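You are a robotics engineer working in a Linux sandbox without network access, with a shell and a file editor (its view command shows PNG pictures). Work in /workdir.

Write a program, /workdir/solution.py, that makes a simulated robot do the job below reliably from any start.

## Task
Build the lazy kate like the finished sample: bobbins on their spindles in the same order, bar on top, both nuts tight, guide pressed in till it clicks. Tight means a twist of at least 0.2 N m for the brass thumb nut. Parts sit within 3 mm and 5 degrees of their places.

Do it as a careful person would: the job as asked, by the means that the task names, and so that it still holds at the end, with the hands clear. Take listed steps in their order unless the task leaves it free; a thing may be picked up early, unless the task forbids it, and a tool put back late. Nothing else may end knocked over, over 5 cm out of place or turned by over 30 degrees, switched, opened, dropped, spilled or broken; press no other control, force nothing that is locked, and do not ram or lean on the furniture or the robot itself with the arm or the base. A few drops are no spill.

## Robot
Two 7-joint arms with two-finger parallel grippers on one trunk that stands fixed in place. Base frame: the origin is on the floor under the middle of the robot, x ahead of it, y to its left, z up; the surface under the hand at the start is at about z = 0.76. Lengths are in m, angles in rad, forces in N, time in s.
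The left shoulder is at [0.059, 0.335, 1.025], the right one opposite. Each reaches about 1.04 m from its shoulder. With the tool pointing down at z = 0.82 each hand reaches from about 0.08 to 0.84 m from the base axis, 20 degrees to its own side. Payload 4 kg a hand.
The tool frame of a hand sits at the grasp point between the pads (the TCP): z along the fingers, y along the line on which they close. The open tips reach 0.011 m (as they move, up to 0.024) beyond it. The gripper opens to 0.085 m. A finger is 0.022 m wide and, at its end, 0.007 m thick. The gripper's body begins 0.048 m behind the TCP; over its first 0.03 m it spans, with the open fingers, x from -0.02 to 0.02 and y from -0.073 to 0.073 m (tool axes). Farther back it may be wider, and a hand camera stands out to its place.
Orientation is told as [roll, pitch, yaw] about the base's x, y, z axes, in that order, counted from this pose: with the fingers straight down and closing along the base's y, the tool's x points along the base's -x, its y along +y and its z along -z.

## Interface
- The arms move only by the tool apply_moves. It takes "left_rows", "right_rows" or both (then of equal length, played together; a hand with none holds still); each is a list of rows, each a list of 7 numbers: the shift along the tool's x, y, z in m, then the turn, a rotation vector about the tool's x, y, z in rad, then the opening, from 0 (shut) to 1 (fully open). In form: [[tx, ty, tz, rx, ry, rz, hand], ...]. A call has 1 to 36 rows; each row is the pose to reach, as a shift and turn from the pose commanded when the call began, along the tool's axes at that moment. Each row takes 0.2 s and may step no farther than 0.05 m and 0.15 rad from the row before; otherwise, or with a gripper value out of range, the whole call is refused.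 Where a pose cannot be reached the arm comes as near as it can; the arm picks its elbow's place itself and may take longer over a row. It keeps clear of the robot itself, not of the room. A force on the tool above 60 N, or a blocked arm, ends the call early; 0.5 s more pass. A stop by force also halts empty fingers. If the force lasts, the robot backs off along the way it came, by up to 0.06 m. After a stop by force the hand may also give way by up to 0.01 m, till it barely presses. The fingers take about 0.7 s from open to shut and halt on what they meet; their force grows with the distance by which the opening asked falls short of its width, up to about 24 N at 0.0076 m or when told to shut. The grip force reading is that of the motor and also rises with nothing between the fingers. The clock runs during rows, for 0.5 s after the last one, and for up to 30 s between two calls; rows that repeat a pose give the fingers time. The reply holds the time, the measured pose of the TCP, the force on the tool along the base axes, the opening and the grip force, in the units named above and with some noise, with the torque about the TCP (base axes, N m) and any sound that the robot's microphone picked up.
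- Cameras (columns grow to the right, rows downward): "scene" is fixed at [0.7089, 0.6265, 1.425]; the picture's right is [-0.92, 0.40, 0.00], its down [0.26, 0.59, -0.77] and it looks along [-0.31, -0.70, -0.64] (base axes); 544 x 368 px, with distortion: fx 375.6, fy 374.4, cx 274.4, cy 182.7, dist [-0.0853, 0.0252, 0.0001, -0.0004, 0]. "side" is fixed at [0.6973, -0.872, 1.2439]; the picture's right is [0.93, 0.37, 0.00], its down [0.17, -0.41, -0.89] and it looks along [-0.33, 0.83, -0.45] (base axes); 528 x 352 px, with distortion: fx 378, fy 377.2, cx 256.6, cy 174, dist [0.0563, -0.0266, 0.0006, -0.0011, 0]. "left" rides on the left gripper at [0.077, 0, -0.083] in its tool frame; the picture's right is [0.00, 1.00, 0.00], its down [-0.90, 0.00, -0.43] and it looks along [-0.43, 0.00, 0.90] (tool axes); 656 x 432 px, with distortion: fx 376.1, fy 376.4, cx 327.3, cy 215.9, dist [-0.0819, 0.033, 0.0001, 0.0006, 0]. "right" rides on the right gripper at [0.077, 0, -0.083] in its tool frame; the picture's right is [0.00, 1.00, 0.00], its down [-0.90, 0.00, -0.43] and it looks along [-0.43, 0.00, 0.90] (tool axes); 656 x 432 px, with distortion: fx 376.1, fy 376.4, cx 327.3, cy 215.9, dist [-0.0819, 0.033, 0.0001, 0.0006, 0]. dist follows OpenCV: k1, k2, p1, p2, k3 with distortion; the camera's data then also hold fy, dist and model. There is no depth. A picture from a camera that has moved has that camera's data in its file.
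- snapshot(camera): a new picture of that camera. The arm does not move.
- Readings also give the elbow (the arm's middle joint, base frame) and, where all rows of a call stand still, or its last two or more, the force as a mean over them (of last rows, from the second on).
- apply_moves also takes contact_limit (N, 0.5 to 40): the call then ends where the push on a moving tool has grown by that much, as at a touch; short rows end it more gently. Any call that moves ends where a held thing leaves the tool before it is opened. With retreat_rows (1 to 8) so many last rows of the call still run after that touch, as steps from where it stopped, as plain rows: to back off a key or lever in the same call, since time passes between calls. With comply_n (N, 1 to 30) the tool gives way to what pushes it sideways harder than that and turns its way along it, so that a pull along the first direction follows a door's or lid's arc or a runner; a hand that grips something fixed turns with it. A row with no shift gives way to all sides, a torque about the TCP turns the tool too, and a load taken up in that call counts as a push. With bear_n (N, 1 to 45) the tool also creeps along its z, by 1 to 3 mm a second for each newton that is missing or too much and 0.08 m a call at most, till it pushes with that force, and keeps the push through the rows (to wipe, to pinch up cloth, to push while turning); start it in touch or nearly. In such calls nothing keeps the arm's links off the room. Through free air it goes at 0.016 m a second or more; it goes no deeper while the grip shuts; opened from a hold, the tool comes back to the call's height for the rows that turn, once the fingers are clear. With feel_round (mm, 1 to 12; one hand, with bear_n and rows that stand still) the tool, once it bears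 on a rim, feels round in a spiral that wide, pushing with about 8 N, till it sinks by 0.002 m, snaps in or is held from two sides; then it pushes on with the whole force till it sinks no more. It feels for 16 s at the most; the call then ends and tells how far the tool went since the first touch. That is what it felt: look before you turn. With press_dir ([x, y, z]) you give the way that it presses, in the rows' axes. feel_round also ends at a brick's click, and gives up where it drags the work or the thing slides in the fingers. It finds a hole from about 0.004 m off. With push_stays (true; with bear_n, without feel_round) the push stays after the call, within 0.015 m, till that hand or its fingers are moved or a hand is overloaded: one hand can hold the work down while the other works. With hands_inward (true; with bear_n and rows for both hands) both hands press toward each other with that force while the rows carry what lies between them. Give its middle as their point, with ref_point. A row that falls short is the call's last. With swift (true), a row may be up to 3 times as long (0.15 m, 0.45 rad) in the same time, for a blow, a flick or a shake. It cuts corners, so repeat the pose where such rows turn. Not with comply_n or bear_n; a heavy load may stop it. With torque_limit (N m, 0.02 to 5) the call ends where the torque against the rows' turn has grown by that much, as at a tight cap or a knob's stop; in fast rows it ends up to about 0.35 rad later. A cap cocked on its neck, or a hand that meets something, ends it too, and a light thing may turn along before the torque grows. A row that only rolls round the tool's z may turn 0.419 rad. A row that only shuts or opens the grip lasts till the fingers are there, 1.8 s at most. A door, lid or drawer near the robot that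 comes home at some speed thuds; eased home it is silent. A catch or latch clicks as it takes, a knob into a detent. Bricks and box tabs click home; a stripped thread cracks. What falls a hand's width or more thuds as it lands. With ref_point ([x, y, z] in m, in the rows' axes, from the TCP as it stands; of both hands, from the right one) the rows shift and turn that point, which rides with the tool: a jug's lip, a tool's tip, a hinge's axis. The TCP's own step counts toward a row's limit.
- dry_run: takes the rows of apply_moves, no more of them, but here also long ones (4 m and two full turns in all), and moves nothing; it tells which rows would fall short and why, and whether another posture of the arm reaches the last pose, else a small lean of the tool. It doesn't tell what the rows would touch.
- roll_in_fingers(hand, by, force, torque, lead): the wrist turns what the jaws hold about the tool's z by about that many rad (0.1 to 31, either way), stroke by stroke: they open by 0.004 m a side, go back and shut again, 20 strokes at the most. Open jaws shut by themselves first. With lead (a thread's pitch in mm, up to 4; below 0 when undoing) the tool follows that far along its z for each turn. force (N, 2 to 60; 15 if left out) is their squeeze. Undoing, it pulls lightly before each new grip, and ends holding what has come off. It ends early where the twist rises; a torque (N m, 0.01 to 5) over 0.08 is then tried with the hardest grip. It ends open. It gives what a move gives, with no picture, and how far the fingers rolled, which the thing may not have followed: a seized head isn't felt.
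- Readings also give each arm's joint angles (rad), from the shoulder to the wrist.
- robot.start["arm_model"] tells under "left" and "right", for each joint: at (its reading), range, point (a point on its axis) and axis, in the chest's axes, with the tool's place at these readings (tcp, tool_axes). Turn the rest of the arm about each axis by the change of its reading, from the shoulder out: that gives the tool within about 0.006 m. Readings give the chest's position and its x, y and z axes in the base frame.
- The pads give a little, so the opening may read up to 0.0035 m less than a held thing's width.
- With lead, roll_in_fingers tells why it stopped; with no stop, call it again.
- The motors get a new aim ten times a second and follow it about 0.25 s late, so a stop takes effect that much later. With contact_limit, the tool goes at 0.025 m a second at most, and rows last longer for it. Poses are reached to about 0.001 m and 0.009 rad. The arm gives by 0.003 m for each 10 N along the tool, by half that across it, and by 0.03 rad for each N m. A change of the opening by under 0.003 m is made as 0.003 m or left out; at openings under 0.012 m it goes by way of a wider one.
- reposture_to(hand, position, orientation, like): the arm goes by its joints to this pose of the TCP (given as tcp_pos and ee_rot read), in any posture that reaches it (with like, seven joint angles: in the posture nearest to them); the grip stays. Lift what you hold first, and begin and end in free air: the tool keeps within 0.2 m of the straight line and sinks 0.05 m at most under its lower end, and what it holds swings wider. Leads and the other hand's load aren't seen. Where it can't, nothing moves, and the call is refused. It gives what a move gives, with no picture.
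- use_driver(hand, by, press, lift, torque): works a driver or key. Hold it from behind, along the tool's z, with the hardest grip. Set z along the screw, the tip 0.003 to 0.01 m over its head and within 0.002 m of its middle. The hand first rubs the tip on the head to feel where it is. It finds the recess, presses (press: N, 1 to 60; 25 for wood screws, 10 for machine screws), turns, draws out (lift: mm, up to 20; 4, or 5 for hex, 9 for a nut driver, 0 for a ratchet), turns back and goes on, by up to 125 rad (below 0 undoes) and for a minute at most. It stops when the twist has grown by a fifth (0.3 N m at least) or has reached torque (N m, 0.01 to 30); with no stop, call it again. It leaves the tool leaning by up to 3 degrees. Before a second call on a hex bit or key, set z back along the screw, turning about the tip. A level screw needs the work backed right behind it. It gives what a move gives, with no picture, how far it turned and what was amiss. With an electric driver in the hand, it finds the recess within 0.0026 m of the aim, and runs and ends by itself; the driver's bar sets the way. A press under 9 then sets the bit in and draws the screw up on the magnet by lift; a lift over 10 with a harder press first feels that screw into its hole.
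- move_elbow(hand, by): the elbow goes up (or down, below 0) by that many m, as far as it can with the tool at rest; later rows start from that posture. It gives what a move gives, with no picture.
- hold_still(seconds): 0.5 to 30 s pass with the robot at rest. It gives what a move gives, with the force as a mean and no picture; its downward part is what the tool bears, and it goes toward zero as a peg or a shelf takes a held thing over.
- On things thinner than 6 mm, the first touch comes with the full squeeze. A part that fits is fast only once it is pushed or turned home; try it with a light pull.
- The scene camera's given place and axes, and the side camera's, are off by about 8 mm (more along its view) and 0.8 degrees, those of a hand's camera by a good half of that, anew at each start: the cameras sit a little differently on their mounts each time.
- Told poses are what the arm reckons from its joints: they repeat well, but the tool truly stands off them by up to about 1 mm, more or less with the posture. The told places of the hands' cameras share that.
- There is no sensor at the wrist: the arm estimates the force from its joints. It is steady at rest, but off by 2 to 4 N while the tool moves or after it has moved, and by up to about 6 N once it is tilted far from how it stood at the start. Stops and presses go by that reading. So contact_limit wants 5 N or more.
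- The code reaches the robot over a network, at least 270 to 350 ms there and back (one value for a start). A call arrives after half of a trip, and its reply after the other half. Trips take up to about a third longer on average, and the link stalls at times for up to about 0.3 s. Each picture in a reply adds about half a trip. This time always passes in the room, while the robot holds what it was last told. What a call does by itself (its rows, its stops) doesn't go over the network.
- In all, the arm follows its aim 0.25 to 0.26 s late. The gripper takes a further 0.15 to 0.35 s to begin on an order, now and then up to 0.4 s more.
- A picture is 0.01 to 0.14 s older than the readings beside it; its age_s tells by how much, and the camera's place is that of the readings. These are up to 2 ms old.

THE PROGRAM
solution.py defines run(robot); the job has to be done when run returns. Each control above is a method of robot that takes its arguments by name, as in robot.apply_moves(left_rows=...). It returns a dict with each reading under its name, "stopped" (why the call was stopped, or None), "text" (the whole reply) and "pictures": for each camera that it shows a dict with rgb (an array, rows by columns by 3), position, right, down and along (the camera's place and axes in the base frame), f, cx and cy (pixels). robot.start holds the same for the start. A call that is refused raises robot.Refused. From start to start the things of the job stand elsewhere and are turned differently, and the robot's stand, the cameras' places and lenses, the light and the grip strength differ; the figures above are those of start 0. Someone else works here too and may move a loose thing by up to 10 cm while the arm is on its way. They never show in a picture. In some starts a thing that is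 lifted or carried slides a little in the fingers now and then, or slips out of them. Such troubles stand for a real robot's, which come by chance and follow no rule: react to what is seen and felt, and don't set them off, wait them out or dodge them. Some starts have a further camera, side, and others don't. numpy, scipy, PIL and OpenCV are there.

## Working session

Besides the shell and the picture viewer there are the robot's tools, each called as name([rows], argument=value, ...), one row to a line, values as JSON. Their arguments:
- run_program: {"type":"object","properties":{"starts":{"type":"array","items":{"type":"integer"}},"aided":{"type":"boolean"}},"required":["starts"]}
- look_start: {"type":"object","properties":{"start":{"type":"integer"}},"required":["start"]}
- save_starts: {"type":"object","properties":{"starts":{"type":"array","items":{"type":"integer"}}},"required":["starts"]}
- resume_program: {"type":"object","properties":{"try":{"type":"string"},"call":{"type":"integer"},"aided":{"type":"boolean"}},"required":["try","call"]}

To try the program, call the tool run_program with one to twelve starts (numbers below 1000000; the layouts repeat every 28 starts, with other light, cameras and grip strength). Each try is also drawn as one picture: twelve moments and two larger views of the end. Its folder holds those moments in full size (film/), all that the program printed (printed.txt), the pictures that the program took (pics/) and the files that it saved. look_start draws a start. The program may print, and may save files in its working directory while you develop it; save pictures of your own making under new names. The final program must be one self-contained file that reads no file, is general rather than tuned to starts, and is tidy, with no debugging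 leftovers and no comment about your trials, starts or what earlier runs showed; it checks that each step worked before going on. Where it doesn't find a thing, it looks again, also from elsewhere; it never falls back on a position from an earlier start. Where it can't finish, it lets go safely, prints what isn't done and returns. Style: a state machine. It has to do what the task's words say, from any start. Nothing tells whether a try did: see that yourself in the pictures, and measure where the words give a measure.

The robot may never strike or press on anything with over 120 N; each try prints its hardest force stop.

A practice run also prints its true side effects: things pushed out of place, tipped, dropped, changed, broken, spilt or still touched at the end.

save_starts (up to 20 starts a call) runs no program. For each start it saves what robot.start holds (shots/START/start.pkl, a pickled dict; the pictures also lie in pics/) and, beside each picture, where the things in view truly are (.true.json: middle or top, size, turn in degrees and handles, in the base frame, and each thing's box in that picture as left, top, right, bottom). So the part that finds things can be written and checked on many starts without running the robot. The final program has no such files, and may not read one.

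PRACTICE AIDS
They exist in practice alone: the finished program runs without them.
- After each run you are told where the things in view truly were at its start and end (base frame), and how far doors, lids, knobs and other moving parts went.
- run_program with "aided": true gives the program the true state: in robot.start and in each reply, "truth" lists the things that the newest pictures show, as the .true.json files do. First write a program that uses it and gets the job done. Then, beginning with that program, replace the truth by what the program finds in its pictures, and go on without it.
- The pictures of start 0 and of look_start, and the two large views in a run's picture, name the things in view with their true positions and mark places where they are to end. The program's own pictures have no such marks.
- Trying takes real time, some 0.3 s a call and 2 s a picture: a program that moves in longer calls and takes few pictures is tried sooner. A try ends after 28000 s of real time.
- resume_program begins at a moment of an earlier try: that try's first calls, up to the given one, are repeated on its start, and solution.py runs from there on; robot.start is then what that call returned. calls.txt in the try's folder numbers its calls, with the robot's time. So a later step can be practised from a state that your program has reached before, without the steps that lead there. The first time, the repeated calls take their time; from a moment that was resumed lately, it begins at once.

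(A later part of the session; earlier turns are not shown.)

run_program(starts=[309,311,314,318,319,321,322,324,325,326,327,329], aided=true)

```text
start 309: the program ran to its end; ended at 2736 s after 1405 calls; force stops 0; side effects: none; picture: runs/035_start309/film.png
truly, at the start (base frame, m): wooden spindle middle [0.615, 0.447, 0.84], turned -88.0 degrees; red bobbin middle [0.645, 0.579, 0.809], turned 11.0 degrees; wooden spindle middle [0.617, 0.397, 0.84], turned -88.0 degrees; yellow bobbin middle [0.533, 0.577, 0.809], turned 98.0 degrees; wooden spindle middle [0.619, 0.347, 0.84], turned -88.0 degrees; blue bobbin middle [0.521, 0.25, 0.809], turned 17.0 degrees; top bar middle [0.594, -0.205, 0.767], turned -90.0 degrees; brass thumb nut middle [0.527, 0.162, 0.768], turned 136.0 degrees; brass thumb nut middle [0.523, 0.067, 0.768], turned -166.0 degrees; white thread guide middle [0.651, 0.428, 0.788], turned 151.0 degrees; spindle stand middle [0.618, 0.372, 0.776], turned -88.0 degrees; lazy kate base middle [0.664, 0.09, 0.842], turned -90.0 degrees; finished sample kate middle [0.684, -0.215, 0.854], turned -90.0 degrees
truly, at the end (base frame, m): wooden spindle middle [0.685, 0.158, 0.843], turned 117.0 degrees; red bobbin middle [0.685, 0.159, 0.838], turned 60.0 degrees; wooden spindle middle [0.685, 0.022, 0.843], turned -146.0 degrees; yellow bobbin middle [0.684, 0.089, 0.838], turned -31.0 degrees; wooden spindle middle [0.685, 0.09, 0.843], turned 30.0 degrees; blue bobbin middle [0.684, 0.021, 0.838], turned -17.0 degrees; top bar middle [0.685, 0.089, 0.904], turned -90.0 degrees; brass thumb nut middle [0.538, -0.062, 0.774], turned 14.0 degrees; brass thumb nut middle [0.685, -0.025, 0.925], turned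 -166.0 degrees; white thread guide middle [0.648, 0.251, 0.788], turned -117.0 degrees; spindle stand middle [0.618, 0.372, 0.776], turned -88.0 degrees
truly, parts that move: ball winder crank turns from 0 (shut) to 360 (open) degrees: 0 at the start, 0 to 0 on the way, 0 at the end; ball winder chuck turns from 0 (shut) to 360 (open) degrees: 0 at the start, 0 to 0 on the way, 0 at the end
right spindle: chaos drop
middle spindle: chaos drop
left spindle: chaos drop
right bobbin: chaos drop
middle bobbin: chaos drop
left bobbin: chaos drop
right nut: chaos drop
left nut: the part was not found
left nut: the part was not found
left nut: the part was not found
left nut: the part was not found
left nut: the part was not found
thread guide: chaos drop
thread guide: the part is not where it was
thread guide: the part cannot be seated as it is held
thread guide: the part is not where it was
thread guide: the part was not found
thread guide: the part was not found
thread guide: the part was not found
The lazy kate is built
..........

start 311: the program ran to its end; ended at 1659 s after 767 calls; force stops 0; side effects: none; picture: runs/035_start311/film.png
truly, at the start (base frame, m): wooden spindle middle [0.657, 0.324, 0.84], turned -93.0 degrees; red bobbin middle [0.572, 0.184, 0.809], turned -4.0 degrees; wooden spindle middle [0.654, 0.274, 0.84], turned -93.0 degrees; yellow bobbin middle [0.609, 0.443, 0.809], turned 130.0 degrees; wooden spindle middle [0.651, 0.224, 0.84], turned -93.0 degrees; blue bobbin middle [0.564, 0.281, 0.809], turned -42.0 degrees; top bar middle [0.574, -0.301, 0.767], turned -81.0 degrees; brass thumb nut middle [0.604, -0.044, 0.768], turned 14.0 degrees; brass thumb nut middle [0.6, -0.108, 0.768], turned 43.0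 degrees; white thread guide middle [0.721, 0.399, 0.788], turned 124.0 degrees; spindle stand middle [0.653, 0.249, 0.776], turned -93.0 degrees; lazy kate base middle [0.713, -0.01, 0.842], turned -90.0 degrees
truly, at the end (base frame, m): wooden spindle middle [0.735, -0.01, 0.843], turned -91.0 degrees; red bobbin middle [0.735, 0.059, 0.838], turned -92.0 degrees; wooden spindle middle [0.735, 0.058, 0.843], turned 125.0 degrees; yellow bobbin middle [0.734, -0.01, 0.838], turned 92.0 degrees; wooden spindle middle [0.735, -0.078, 0.843], turned -150.0 degrees; blue bobbin middle [0.734, -0.078, 0.838], turned -83.0 degrees; top bar middle [0.734, -0.01, 0.904], turned -90.0 degrees; brass thumb nut middle [0.735, 0.105, 0.925], turned 12.0 degrees; brass thumb nut middle [0.735, -0.125, 0.925], turned 42.0 degrees; white thread guide middle [0.677, -0.01, 0.801], turned -167.0 degrees; spindle stand middle [0.653, 0.249, 0.776], turned -93.0 degrees; finished sample kate middle [0.733, -0.315, 0.854], turned -90.0 degrees
truly, parts that move: ball winder crank turns from 0 (shut) to 360 (open) degrees: 0 at the start, 0 to 0 on the way, 0 at the end; ball winder chuck turns from 0 (shut) to 360 (open) degrees: 0 at the start, 0 to 0 on the way, 0 at the end; ball winder guide arm turns from 0 (shut) to 75 (open) degrees: 0 at the start, 0 to 0 on the way, 0 at the end
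middle spindle: chaos drop
left spindle: chaos drop
right bobbin: chaos drop
middle bobbin: chaos drop
left bobbin: chaos drop
thread guide: chaos drop
thread guide: the part was not found
The lazy kate is built
..........

start 314: the program ran to its end; ended at 2783 s after 1380 calls; force stops 0; side effects: none; picture: runs/035_start314/film.png
truly, at the start (base frame, m): wooden spindle middle [0.702, 0.328, 0.84], turned -98.0 degrees; red bobbin middle [0.594, 0.303, 0.809], turned -106.0 degrees; wooden spindle middle [0.696, 0.279, 0.84], turned -98.0 degrees; yellow bobbin middle [0.683, 0.459, 0.809], turned 145.0 degrees; wooden spindle middle [0.689, 0.229, 0.84], turned -98.0 degrees; blue bobbin middle [0.535, 0.405, 0.809], turned 71.0 degrees; top bar middle [0.518, -0.287, 0.767], turned -87.0 degrees; brass thumb nut middle [0.572, -0.175, 0.768], turned -112.0 degrees; brass thumb nut middle [0.583, -0.403, 0.768], turned 148.0 degrees; white thread guide middle [0.608, 0.18, 0.788], turned -133.0 degrees; finished sample kate middle [0.683, -0.315, 0.854], turned -90.0 degrees; lazy kate base middle [0.663, -0.01, 0.842], turned -90.0 degrees
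truly, at the end (base frame, m): wooden spindle middle [0.685, -0.01, 0.843], turned -105.0 degrees; red bobbin middle [0.542, 0.224, 0.809], turned -98.0 degrees; wooden spindle middle [0.685, 0.058, 0.843], turned 102.0 degrees; yellow bobbin middle [0.684, 0.057, 0.838], turned 124.0 degrees; wooden spindle middle [0.685, -0.078, 0.843], turned 169.0 degrees; blue bobbin middle [0.684, -0.077, 0.838], turned -78.0 degrees; top bar middle [0.684, -0.01, 0.904], turned -90.0 degrees; brass thumb nut middle [0.685, 0.105, 0.925], turned -110.0 degrees; brass thumb nut middle [0.685, -0.125, 0.925], turned 149.0 degrees; white thread guide middle [0.576, 0.096, 0.769], turned -174.0 degrees; finished sample kate middle [0.683, -0.315, 0.854], turned -90.0 degrees
truly, parts that move: ball winder crank turns from 0 (shut) to 360 (open) degrees: 0 at the start, 0 to 0 on the way, 0 at the end; ball winder chuck turns from 0 (shut) to 360 (open) degrees: 0 at the start, 0 to 0 on the way, 0 at the end; ball winder guide arm turns from 0 (shut) to 75 (open) degrees: 0 at the start, 0 to 0 on the way, 0 at the end
middle spindle: chaos drop
right bobbin: chaos drop
middle bobbin: chaos drop
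middle bobbin: the part was not found
middle bobbin: the part was not found
middle bobbin: the part was not found
middle bobbin: the part was not found
middle bobbin: the part was not found
middle bobbin: the part was not found
left bobbin: chaos drop
top bar: chaos drop
thread guide: the fingers met something on the way down
thread guide: the fingers met something on the way down
thread guide: chaos drop
thread guide: the part cannot be seated as it is held
thread guide: the part cannot be seated as it is held
thread guide: the part cannot be seated as it is held
thread guide: the part cannot be seated as it is held
The lazy kate is built
..........

start 318: the program ran to its end; ended at 2608 s after 1252 calls; force stops 0; side effects: kate red on the floor; picture: runs/035_start318/film.png
truly, at the start (base frame, m): wooden spindle middle [0.666, 0.359, 0.84], turned -67.0 degrees; red bobbin middle [0.554, 0.181, 0.809], turned -176.0 degrees; wooden spindle middle [0.686, 0.313, 0.84], turned -67.0 degrees; yellow bobbin middle [0.63, 0.445, 0.809], turned -10.0 degrees; wooden spindle middle [0.706, 0.267, 0.84], turned -67.0 degrees; blue bobbin middle [0.565, 0.298, 0.809], turned 3.0 degrees; top bar middle [0.501, -0.174, 0.767], turned -86.0 degrees; brass thumb nut middle [0.575, -0.142, 0.768], turned -41.0 degrees; brass thumb nut middle [0.578, -0.305, 0.768], turned 153.0 degrees; white thread guide middle [0.493, 0.432, 0.788], turned -51.0 degrees; lazy kate base middle [0.664, 0.04, 0.842], turned -90.0 degrees; finished sample kate middle [0.683, -0.265, 0.854], turned -90.0 degrees
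truly, at the end (base frame, m): wooden spindle middle [0.685, -0.028, 0.843], turned -121.0 degrees; red bobbin middle [0.427, 0.004, 0.026], turned 100.0 degrees; wooden spindle middle [0.685, 0.108, 0.843], turned -83.0 degrees; yellow bobbin middle [0.685, 0.039, 0.838], turned -74.0 degrees; wooden spindle middle [0.685, 0.04, 0.843], turned -75.0 degrees; blue bobbin middle [0.684, -0.028, 0.838], turned 9.0 degrees; top bar middle [0.684, 0.04, 0.904], turned -90.0 degrees; brass thumb nut middle [0.685, 0.155, 0.925], turned -45.0 degrees; brass thumb nut middle [0.685, -0.075, 0.925], turned 151.0 degrees; white thread guide middle [0.627, 0.04, 0.801], turned -27.0 degrees; finished sample kate middle [0.683, -0.265, 0.854], turned -90.0 degrees; spindle stand middle [0.696, 0.29, 0.776], turned -67.0 degrees
truly, parts that move: ball winder crank turns from 0 (shut) to 360 (open) degrees: 0 at the start, 0 to 0 on the way, 0 at the end; ball winder chuck turns from 0 (shut) to 360 (open) degrees: 0 at the start, 0 to 0 on the way, 0 at the end; ball winder guide arm turns from 0 (shut) to 75 (open) degrees: 0 at the start, 0 to 0 on the way, 0 at the end
middle spindle: chaos drop
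left spindle: chaos drop
left spindle: there is no clear way for the left hand
right bobbin: the part is not where it was
right bobbin: chaos drop
middle bobbin: chaos drop
left bobbin: chaos drop
left bobbin: the part was not found
left bobbin: the part was not found
left bobbin: the part was not found
left bobbin: the part was not found
left bobbin: the part was not found
left bobbin: the part was not found
top bar: chaos drop
thread guide: chaos drop
The lazy kate is built
..........

start 319: the program ran to its end; ended at 2731 s after 1317 calls; force stops 0; side effects: none; picture: runs/035_start319/film.png
truly, at the start (base frame, m): wooden spindle middle [0.697, 0.332, 0.84], turned -92.0 degrees; red bobbin middle [0.54, 0.091, 0.809], turned 30.0 degrees; wooden spindle middle [0.695, 0.282, 0.84], turned -92.0 degrees; yellow bobbin middle [0.599, 0.419, 0.809], turned 121.0 degrees; wooden spindle middle [0.693, 0.232, 0.84], turned -92.0 degrees; blue bobbin middle [0.693, 0.456, 0.809], turned -118.0 degrees; top bar middle [0.505, -0.317, 0.767], turned -91.0 degrees; brass thumb nut middle [0.539, -0.035, 0.768], turned -117.0 degrees; brass thumb nut middle [0.577, -0.205, 0.768], turned -49.0 degrees; white thread guide middle [0.525, 0.239, 0.788], turned -27.0 degrees; finished sample kate middle [0.683, -0.315, 0.854], turned -90.0 degrees; lazy kate base middle [0.663, -0.01, 0.842], turned -90.0 degrees
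truly, at the end (base frame, m): wooden spindle middle [0.685, 0.058, 0.843], turned 43.0 degrees; red bobbin middle [0.685, 0.057, 0.838], turned 32.0 degrees; wooden spindle middle [0.685, -0.078, 0.843], turned -90.0 degrees; yellow bobbin middle [0.686, -0.01, 0.838], turned 51.0 degrees; wooden spindle middle [0.685, -0.01, 0.843], turned -100.0 degrees; blue bobbin middle [0.684, -0.079, 0.838], turned 134.0 degrees; top bar middle [0.685, -0.01, 0.904], turned -90.0 degrees; brass thumb nut middle [0.685, -0.125, 0.925], turned -120.0 degrees; brass thumb nut middle [0.685, 0.105, 0.925], turned -53.0 degrees; white thread guide middle [0.627, -0.01, 0.801], turned -168.0 degrees; finished sample kate middle [0.683, -0.315, 0.854], turned -90.0 degrees
truly, parts that move: ball winder crank turns from 0 (shut) to 360 (open) degrees: 0 at the start, 0 to 0 on the way, 0 at the end; ball winder chuck turns from 0 (shut) to 360 (open) degrees: 0 at the start, 0 to 0 on the way, 0 at the end; ball winder guide arm turns from 0 (shut) to 75 (open) degrees: 0 at the start, 0 to 0 on the way, 0 at the end
right spindle: chaos drop
right spindle: the spindle slipped out of the fingers
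middle spindle: chaos drop
left spindle: chaos drop
right bobbin: chaos drop
middle bobbin: chaos drop
top bar: chaos drop
right nut: chaos drop
thread guide: chaos drop
thread guide: the part is not where it was
thread guide: the part was not found
thread guide: the part was not found
thread guide: the part was not found
thread guide: the part was not found
The lazy kate is built
..........

start 321: the program ran to its end; ended at 2368 s after 1120 calls; force stops 1, the hardest at 60 N; side effects: none; picture: runs/035_start321/film.png
truly, at the start (base frame, m): wooden spindle middle [0.657, 0.375, 0.84], turned -82.0 degrees; red bobbin middle [0.582, 0.427, 0.809], turned -92.0 degrees; wooden spindle middle [0.664, 0.325, 0.84], turned -82.0 degrees; yellow bobbin middle [0.532, 0.198, 0.809], turned 88.0 degrees; wooden spindle middle [0.671, 0.276, 0.84], turned -82.0 degrees; blue bobbin middle [0.684, 0.473, 0.809], turned 28.0 degrees; top bar middle [0.52, -0.283, 0.767], turned 84.0 degrees; brass thumb nut middle [0.529, -0.064, 0.768], turned 13.0 degrees; brass thumb nut middle [0.581, -0.143, 0.768], turned 94.0 degrees; white thread guide middle [0.478, 0.297, 0.788], turned 150.0 degrees; spindle stand middle [0.668, 0.3, 0.776], turned -82.0 degrees; lazy kate base middle [0.664, 0.04, 0.842], turned -90.0 degrees; finished sample kate middle [0.683, -0.265, 0.854], turned -90.0 degrees
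truly, at the end (base frame, m): wooden spindle middle [0.116, 0.122, 0.051], turned -133.0 degrees; red bobbin middle [0.582, 0.427, 0.809], turned -92.0 degrees; wooden spindle middle [0.684, -0.03, 0.843], turned -89.0 degrees; yellow bobbin middle [0.683, 0.038, 0.838], turned 26.0 degrees; wooden spindle middle [0.683, 0.038, 0.843], turned 91.0 degrees; blue bobbin middle [0.684, 0.473, 0.809], turned 28.0 degrees; top bar middle [0.684, 0.038, 0.904], turned 91.0 degrees; brass thumb nut middle [0.681, 0.153, 0.925], turned 48.0 degrees; brass thumb nut middle [0.685, -0.077, 0.925], turned 94.0 degrees; white thread guide middle [0.625, 0.037, 0.801], turned 153.0 degrees; spindle stand middle [0.668, 0.301, 0.776], turned -82.0 degrees; finished sample kate middle [0.683, -0.265, 0.854], turned -90.0 degrees
truly, parts that move: ball winder crank turns from 0 (shut) to 360 (open) degrees: 0 at the start, 0 to 0 on the way, 0 at the end; ball winder chuck turns from 0 (shut) to 360 (open) degrees: 0 at the start, 0 to 0 on the way, 0 at the end; ball winder guide arm turns from 0 (shut) to 75 (open) degrees: 0 at the start, 0 to 0 on the way, 0 at the end
right spindle: chaos drop
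middle spindle: chaos drop
left spindle: chaos drop
left spindle: the part was not found
left spindle: the part was not found
left spindle: the part was not found
left spindle: the part was not found
left spindle: the part was not found
left spindle: the part was not found
right bobbin: the part was not found
right bobbin: the part was not found
right bobbin: the part was not found
right bobbin: the part was not found
right bobbin: the part was not found
right bobbin: the part was not found
right nut: chaos drop
thread guide: chaos drop
The lazy kate is built
..........

start 322: the program ran to its end; ended at 3722 s after 1702 calls; force stops 1, the hardest at 60 N; side effects: none; picture: runs/035_start322/film.png
truly, at the start (base frame, m): wooden spindle middle [0.725, 0.44, 0.84], turned -90.0 degrees; red bobbin middle [0.567, 0.31, 0.809], turned 34.0 degrees; wooden spindle middle [0.725, 0.39, 0.84], turned -90.0 degrees; yellow bobbin middle [0.542, 0.414, 0.809], turned 101.0 degrees; wooden spindle middle [0.725, 0.34, 0.84], turned -90.0 degrees; blue bobbin middle [0.634, 0.46, 0.809], turned -136.0 degrees; top bar middle [0.559, -0.199, 0.767], turned -87.0 degrees; brass thumb nut middle [0.614, -0.178, 0.768], turned -149.0 degrees; brass thumb nut middle [0.58, -0.024, 0.768], turned -26.0 degrees; white thread guide middle [0.764, 0.363, 0.788], turned 39.0 degrees; finished sample kate middle [0.734, -0.215, 0.854], turned -90.0 degrees; lazy kate base middle [0.714, 0.09, 0.842], turned -90.0 degrees; spindle stand middle [0.725, 0.365, 0.776], turned -90.0 degrees; ball winder crank middle [0.86, -0.32, 0.823], turned to 0.0 degrees (shut 0.0, open 360.0)
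truly, at the end (base frame, m): wooden spindle middle [0.731, 0.088, 0.843], turned -11.0 degrees; red bobbin middle [0.541, 0.298, 0.809], turned 1.0 degrees; wooden spindle middle [0.733, 0.019, 0.843], turned -145.0 degrees; yellow bobbin middle [0.732, 0.088, 0.838], turned -10.0 degrees; wooden spindle middle [0.854, 0.194, 0.765], turned -10.0 degrees; blue bobbin middle [0.733, 0.019, 0.838], turned -83.0 degrees; top bar middle [0.731, 0.088, 0.904], turned -88.0 degrees; brass thumb nut middle [0.735, -0.027, 0.925], turned -150.0 degrees; brass thumb nut middle [0.775, -0.071, 0.768], turned 71.0 degrees; white thread guide middle [0.674, 0.086, 0.801], turned 64.0 degrees; spindle stand middle [0.725, 0.366, 0.776], turned -90.0 degrees
truly, parts that move: ball winder crank turns from 0 (shut) to 360 (open) degrees: 0 at the start, 0 to 0 on the way, 0 at the end; ball winder chuck turns from 0 (shut) to 360 (open) degrees: 0 at the start, 0 to 0 on the way, 0 at the end; ball winder guide arm turns from 0 (shut) to 75 (open) degrees: 0 at the start, 0 to 0 on the way, 0 at the end
right spindle: chaos drop
middle spindle: chaos drop
left spindle: chaos drop
right bobbin: the part is not where it was
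right bobbin: chaos drop
middle bobbin: chaos drop
top bar: chaos drop
right nut: chaos drop
left nut: the part cannot be reached
left nut: the part was not found
left nut: the part cannot be reached
left nut: the part cannot be reached
left nut: the part cannot be reached
left nut: the part cannot be reached
thread guide: chaos drop
thread guide: the part does not sit in its place
The lazy kate is built
..........

start 324: the program ran to its end; ended at 3267 s after 1573 calls; force stops 0; side effects: none; picture: runs/035_start324/film.png
truly, at the start (base frame, m): wooden spindle middle [0.715, 0.351, 0.84], turned -90.0 degrees; red bobbin middle [0.581, 0.094, 0.809], turned 112.0 degrees; wooden spindle middle [0.715, 0.301, 0.84], turned -90.0 degrees; yellow bobbin middle [0.594, 0.328, 0.809], turned 88.0 degrees; wooden spindle middle [0.715, 0.251, 0.84], turned -90.0 degrees; blue bobbin middle [0.576, 0.257, 0.809], turned -3.0 degrees; top bar middle [0.529, -0.268, 0.767], turned 92.0 degrees; brass thumb nut middle [0.614, -0.076, 0.768], turned 129.0 degrees; brass thumb nut middle [0.589, -0.292, 0.768], turned 53.0 degrees; white thread guide middle [0.589, 0.407, 0.788], turned -66.0 degrees; finished sample kate middle [0.733, -0.315, 0.854], turned -90.0 degrees; lazy kate base middle [0.713, -0.01, 0.842], turned -90.0 degrees
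truly, at the end (base frame, m): wooden spindle middle [0.923, -0.035, 0.765], turned 19.0 degrees; red bobbin middle [0.581, 0.092, 0.809], turned 107.0 degrees; wooden spindle middle [0.742, -0.095, 0.843], turned -113.0 degrees; yellow bobbin middle [0.636, -0.008, 0.786], turned 3.0 degrees; wooden spindle middle [0.756, -0.028, 0.843], turned -69.0 degrees; blue bobbin middle [0.741, -0.094, 0.838], turned 120.0 degrees; top bar middle [0.756, -0.028, 0.904], turned -102.0 degrees; brass thumb nut middle [0.726, 0.06, 0.797], turned 150.0 degrees; brass thumb nut middle [0.732, -0.14, 0.925], turned 55.0 degrees; white thread guide middle [0.699, -0.016, 0.801], turned -122.0 degrees; finished sample kate middle [0.733, -0.315, 0.854], turned -90.0 degrees
truly, parts that move: ball winder crank turns from 0 (shut) to 360 (open) degrees: 0 at the start, 0 to 0 on the way, 0 at the end; ball winder chuck turns from 0 (shut) to 360 (open) degrees: 0 at the start, 0 to 0 on the way, 0 at the end; ball winder guide arm turns from 0 (shut) to 75 (open) degrees: 0 at the start, 0 to 0 on the way, 0 at the end
right spindle: chaos drop
middle spindle: chaos drop
left spindle: the part was not found
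left spindle: the part cannot be reached
right bobbin: the part was not found
right bobbin: chaos drop
middle bobbin: chaos drop
middle bobbin: the part was not found
middle bobbin: the part was not found
middle bobbin: the part was not found
middle bobbin: the part was not found
middle bobbin: the part was not found
middle bobbin: the part was not found
right nut: chaos drop
left nut: chaos drop
left nut: the part was not found
left nut: the part was not found
left nut: the part was not found
left nut: the part was not found
left nut: the part was not found
left nut: the part was not found
The lazy kate is built
..........

start 325: the program ran to its end; ended at 1694 s after 850 calls; force stops 0; side effects: none; picture: runs/035_start325/film.png
truly, at the start (base frame, m): wooden spindle middle [0.746, 0.257, 0.84], turned -113.0 degrees; red bobbin middle [0.586, 0.096, 0.809], turned 3.0 degrees; wooden spindle middle [0.727, 0.211, 0.84], turned -113.0 degrees; yellow bobbin middle [0.617, 0.34, 0.809], turned -113.0 degrees; wooden spindle middle [0.707, 0.165, 0.84], turned -113.0 degrees; blue bobbin middle [0.595, 0.177, 0.809], turned -120.0 degrees; top bar middle [0.533, -0.207, 0.767], turned -90.0 degrees; brass thumb nut middle [0.615, -0.026, 0.768], turned -148.0 degrees; brass thumb nut middle [0.581, -0.454, 0.768], turned -164.0 degrees; white thread guide middle [0.528, 0.22, 0.788], turned 42.0 degrees; lazy kate base middle [0.713, -0.06, 0.842], turned -90.0 degrees; spindle stand middle [0.717, 0.188, 0.776], turned -113.0 degrees
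truly, at the end (base frame, m): wooden spindle middle [0.735, -0.06, 0.843], turned 86.0 degrees; red bobbin middle [0.735, 0.008, 0.838], turned 1.0 degrees; wooden spindle middle [0.735, -0.128, 0.843], turned -158.0 degrees; yellow bobbin middle [0.736, -0.059, 0.838], turned 165.0 degrees; wooden spindle middle [0.735, 0.008, 0.843], turned 117.0 degrees; blue bobbin middle [0.736, -0.127, 0.838], turned -121.0 degrees; top bar middle [0.736, -0.06, 0.904], turned -90.0 degrees; brass thumb nut middle [0.735, 0.055, 0.925], turned -154.0 degrees; brass thumb nut middle [0.735, -0.175, 0.925], turned -166.0 degrees; white thread guide middle [0.677, -0.06, 0.801], turned 73.0 degrees; finished sample kate middle [0.733, -0.365, 0.854], turned -90.0 degrees
truly, parts that move: ball winder crank turns from 0 (shut) to 360 (open) degrees: 0 at the start, 0 to 0 on the way, 0 at the end; ball winder chuck turns from 0 (shut) to 360 (open) degrees: 0 at the start, 0 to 0 on the way, 0 at the end; ball winder guide arm turns from 0 (shut) to 75 (open) degrees: 0 at the start, 0 to 0 on the way, 0 at the end
right spindle: chaos drop
middle spindle: chaos drop
right bobbin: chaos drop
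right nut: chaos drop
left nut: chaos drop
thread guide: chaos drop
The lazy kate is built
..........

start 326: the program ran to its end; ended at 2824 s after 1352 calls; force stops 0; side effects: kate nut1 on the floor; picture: runs/035_start326/film.png
truly, at the start (base frame, m): wooden spindle middle [0.598, 0.392, 0.84], turned -91.0 degrees; red bobbin middle [0.484, 0.271, 0.809], turned 116.0 degrees; wooden spindle middle [0.597, 0.342, 0.84], turned -91.0 degrees; yellow bobbin middle [0.619, 0.5, 0.809], turned -59.0 degrees; wooden spindle middle [0.596, 0.292, 0.84], turned -91.0 degrees; blue bobbin middle [0.505, 0.488, 0.809], turned -92.0 degrees; top bar middle [0.504, -0.274, 0.767], turned -80.0 degrees; brass thumb nut middle [0.468, 0.073, 0.768], turned 11.0 degrees; brass thumb nut middle [0.495, -0.018, 0.768], turned 55.0 degrees; white thread guide middle [0.623, 0.197, 0.788], turned -86.0 degrees; lazy kate base middle [0.614, 0.04, 0.842], turned -90.0 degrees; spindle stand middle [0.597, 0.317, 0.776], turned -91.0 degrees; finished sample kate middle [0.633, -0.265, 0.854], turned -90.0 degrees
truly, at the end (base frame, m): wooden spindle middle [0.635, 0.04, 0.843], turned -122.0 degrees; red bobbin middle [0.484, 0.271, 0.809], turned 116.0 degrees; wooden spindle middle [0.635, -0.028, 0.843], turned -150.0 degrees; yellow bobbin middle [0.635, 0.04, 0.838], turned -129.0 degrees; wooden spindle middle [0.833, -0.012, 0.765], turned -162.0 degrees; blue bobbin middle [0.634, -0.028, 0.838], turned -169.0 degrees; top bar middle [0.635, 0.039, 0.904], turned -90.0 degrees; brass thumb nut middle [0.635, -0.075, 0.925], turned 8.0 degrees; brass thumb nut middle [-0.865, -1.045, 0.014], turned -122.0 degrees; white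 thread guide middle [0.577, 0.04, 0.801], turned -10.0 degrees; spindle stand middle [0.596, 0.316, 0.776], turned -91.0 degrees; finished sample kate middle [0.633, -0.265, 0.854], turned -90.0 degrees; ball winder crank middle [0.76, -0.37, 0.823], turned to 0.0 degrees (shut 0.0, open 360.0)
truly, parts that move: ball winder crank turns from 0 (shut) to 360 (open) degrees: 0 at the start, 0 to 0 on the way, 0 at the end; ball winder chuck turns from 0 (shut) to 360 (open) degrees: 0 at the start, 0 to 0 on the way, 0 at the end; ball winder guide arm turns from 0 (shut) to 75 (open) degrees: 0 at the start, 0 to 0 on the way, 0 at the end
right spindle: chaos drop
middle spindle: chaos drop
left spindle: the fingers met something on the way down
left spindle: the fingers met something on the way down
left spindle: the fingers met something on the way down
left spindle: the fingers met something on the way down
left spindle: the fingers met something on the way down
left spindle: the fingers met something on the way down
right bobbin: the part was not found
right bobbin: chaos drop
top bar: chaos drop
top bar: the bar slipped out of the fingers
right nut: chaos drop
left nut: chaos drop
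left nut: the part was not found
left nut: the part was not found
left nut: the part was not found
left nut: the part was not found
left nut: the part was not found
The lazy kate is built
..........

start 327: the program ran to its end; ended at 2570 s after 1328 calls; force stops 0; side effects: kate nut1 on the floor; picture: runs/035_start327/film.png
truly, at the start (base frame, m): wooden spindle middle [0.644, 0.291, 0.84], turned -90.0 degrees; red bobbin middle [0.562, 0.125, 0.809], turned 115.0 degrees; wooden spindle middle [0.644, 0.241, 0.84], turned -90.0 degrees; yellow bobbin middle [0.552, 0.318, 0.809], turned -79.0 degrees; wooden spindle middle [0.644, 0.191, 0.84], turned -90.0 degrees; blue bobbin middle [0.544, 0.22, 0.809], turned 99.0 degrees; top bar middle [0.498, -0.318, 0.767], turned -91.0 degrees; brass thumb nut middle [0.505, -0.081, 0.768], turned 2.0 degrees; brass thumb nut middle [0.472, -0.026, 0.768], turned 93.0 degrees; white thread guide middle [0.444, 0.192, 0.788], turned 37.0 degrees; spindle stand middle [0.644, 0.216, 0.776], turned -90.0 degrees; lazy kate base middle [0.613, -0.06, 0.842], turned -90.0 degrees; finished sample kate middle [0.633, -0.365, 0.854], turned -90.0 degrees
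truly, at the end (base frame, m): wooden spindle middle [0.635, 0.008, 0.843], turned 67.0 degrees; red bobbin middle [0.635, 0.008, 0.838], turned -167.0 degrees; wooden spindle middle [0.635, -0.128, 0.843], turned -89.0 degrees; yellow bobbin middle [0.636, -0.059, 0.838], turned -131.0 degrees; wooden spindle middle [0.635, -0.06, 0.843], turned -98.0 degrees; blue bobbin middle [0.636, -0.127, 0.838], turned 106.0 degrees; top bar middle [0.635, -0.061, 0.904], turned -90.0 degrees; brass thumb nut middle [0.635, -0.175, 0.925], turned 2.0 degrees; brass thumb nut middle [0.497, -0.501, 0.013], turned -146.0 degrees; white thread guide middle [0.483, 0.027, 0.77], turned 18.0 degrees; finished sample kate middle [0.633, -0.365, 0.854], turned -90.0 degrees; ball winder crank middle [0.76, -0.47, 0.823], turned to 0.0 degrees (shut 0.0, open 360.0)
truly, parts that move: ball winder crank turns from 0 (shut) to 360 (open) degrees: 0 at the start, 0 to 0 on the way, 0 at the end; ball winder chuck turns from 0 (shut) to 360 (open) degrees: 0 at the start, 0 to 0 on the way, 0 at the end; ball winder guide arm turns from 0 (shut) to 75 (open) degrees: 0 at the start, 0 to 0 on the way, 0 at the end
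right spindle: chaos drop
middle spindle: chaos drop
left spindle: the part is not where it was
left spindle: the part is not where it was
left spindle: chaos drop
left bobbin: chaos drop
right nut: chaos drop
left nut: the part was not found
left nut: the part was not found
left nut: the part was not found
left nut: the part was not found
left nut: the part was not found
left nut: the part was not found
thread guide: chaos drop
thread guide: there is no clear way for the left hand
thread guide: there is no clear way for the left hand
thread guide: there is no clear way for the left hand
thread guide: there is no clear way for the left hand
thread guide: there is no clear way for the left hand
thread guide: there is no clear way for the left hand
The lazy kate is built
..........

start 329: the program ran to its end; ended at 3054 s after 1475 calls; force stops 0; side effects: kate blue was dropped, not set down; kate yellow was dropped, not set down; kate bar was dropped, not set down; picture: runs/035_start329/film.png
truly, at the start (base frame, m): wooden spindle middle [0.709, 0.329, 0.84], turned -90.0 degrees; red bobbin middle [0.529, 0.056, 0.809], turned -158.0 degrees; wooden spindle middle [0.709, 0.279, 0.84], turned -90.0 degrees; yellow bobbin middle [0.572, 0.401, 0.809], turned 156.0 degrees; wooden spindle middle [0.708, 0.229, 0.84], turned -90.0 degrees; blue bobbin middle [0.567, 0.206, 0.809], turned 116.0 degrees; top bar middle [0.527, -0.387, 0.767], turned -83.0 degrees; brass thumb nut middle [0.559, -0.082, 0.768], turned 150.0 degrees; brass thumb nut middle [0.533, -0.14, 0.768], turned 141.0 degrees; white thread guide middle [0.636, 0.361, 0.788], turned 79.0 degrees; lazy kate base middle [0.663, -0.06, 0.842], turned -90.0 degrees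; finished sample kate middle [0.683, -0.365, 0.854], turned -90.0 degrees; ball winder core middle [0.89, -0.03, 0.807], turned -90.0 degrees
truly, at the end (base frame, m): wooden spindle middle [0.685, -0.128, 0.843], turned -79.0 degrees; red bobbin middle [0.686, 0.009, 0.838], turned -140.0 degrees; wooden spindle middle [0.685, -0.06, 0.843], turned -101.0 degrees; yellow bobbin middle [0.685, -0.061, 0.838], turned 145.0 degrees; wooden spindle middle [0.685, 0.008, 0.843], turned -60.0 degrees; blue bobbin middle [0.685, -0.127, 0.838], turned -5.0 degrees; top bar middle [0.685, -0.06, 0.904], turned -90.0 degrees; brass thumb nut middle [0.623, 0.036, 0.797], turned -173.0 degrees; brass thumb nut middle [0.686, -0.175, 0.925], turned 144.0 degrees; white thread guide middle [0.613, -0.057, 0.799], turned 9.0 degrees; finished sample kate middle [0.683, -0.365, 0.854], turned -90.0 degrees
truly, parts that move: ball winder crank turns from 0 (shut) to 360 (open) degrees: 0 at the start, 0 to 0 on the way, 0 at the end; ball winder chuck turns from 0 (shut) to 360 (open) degrees: 0 at the start, 0 to 0 on the way, 0 at the end; ball winder guide arm turns from 0 (shut) to 75 (open) degrees: 0 at the start, 0 to 0 on the way, 0 at the end
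right spindle: chaos drop
right bobbin: chaos drop
right bobbin: the part does not sit in its place
middle bobbin: chaos drop
top bar: chaos drop
right nut: chaos drop
left nut: chaos drop
left nut: the part was not found
left nut: the part was not found
left nut: the part was not found
left nut: the part was not found
left nut: the part was not found
left nut: the part was not found
thread guide: chaos drop
thread guide: the part was not found
thread guide: the part was not found
thread guide: the part was not found
thread guide: the part was not found
thread guide: the part was not found
thread guide: the part was not found
The lazy kate is built
..........
```

```bash
cd /workdir; ls; wc -l dev/p*.py; cat dev/build.sh; cat dev/lg.sh
```

```text
__pycache__
dev
pics
runs
shots
solution.py
start0
tmp
tools.py
  133 dev/p1_core.py
  187 dev/p2_shapes.py
  268 dev/p3_vision.py
  174 dev/p4_arm.py
  332 dev/p5_plan.py
  292 dev/p6_bench.py
  445 dev/p7_task.py
 1831 total
#!/bin/bash
# build.sh [final] [extra file]
cd /workdir
cat dev/p[1-9]_*.py > solution.py
if [ "$1" != final ]; then
  echo; echo "STATES = $(sed -n '/# -------- states/,/^def run/p' dev/p7_task.py | grep -oP '^    def \K\w+' | grep -v -e seated_pose -e in_view | python -c 'import sys; print(sys.stdin.read().split())')" >> solution.py
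  cat dev/z_log.py $2 >> solution.py
fi
python -m py_compile solution.py && wc -l solution.py
#!/bin/bash
# lg.sh run from-pattern [lines]
f=$(ls -d /workdir/runs/*$1 | tail -1)/log.txt
grep -m1 -A${3:-40} -e "$2" $f | sed -e 's/the force on the tool changed//; s/ tilt 0\/0\.[0-9]//; s/  */ /g; s/stopped in row/row/; s/ M \[[^]]*\]//' | cut -c1-${4:-190}
```

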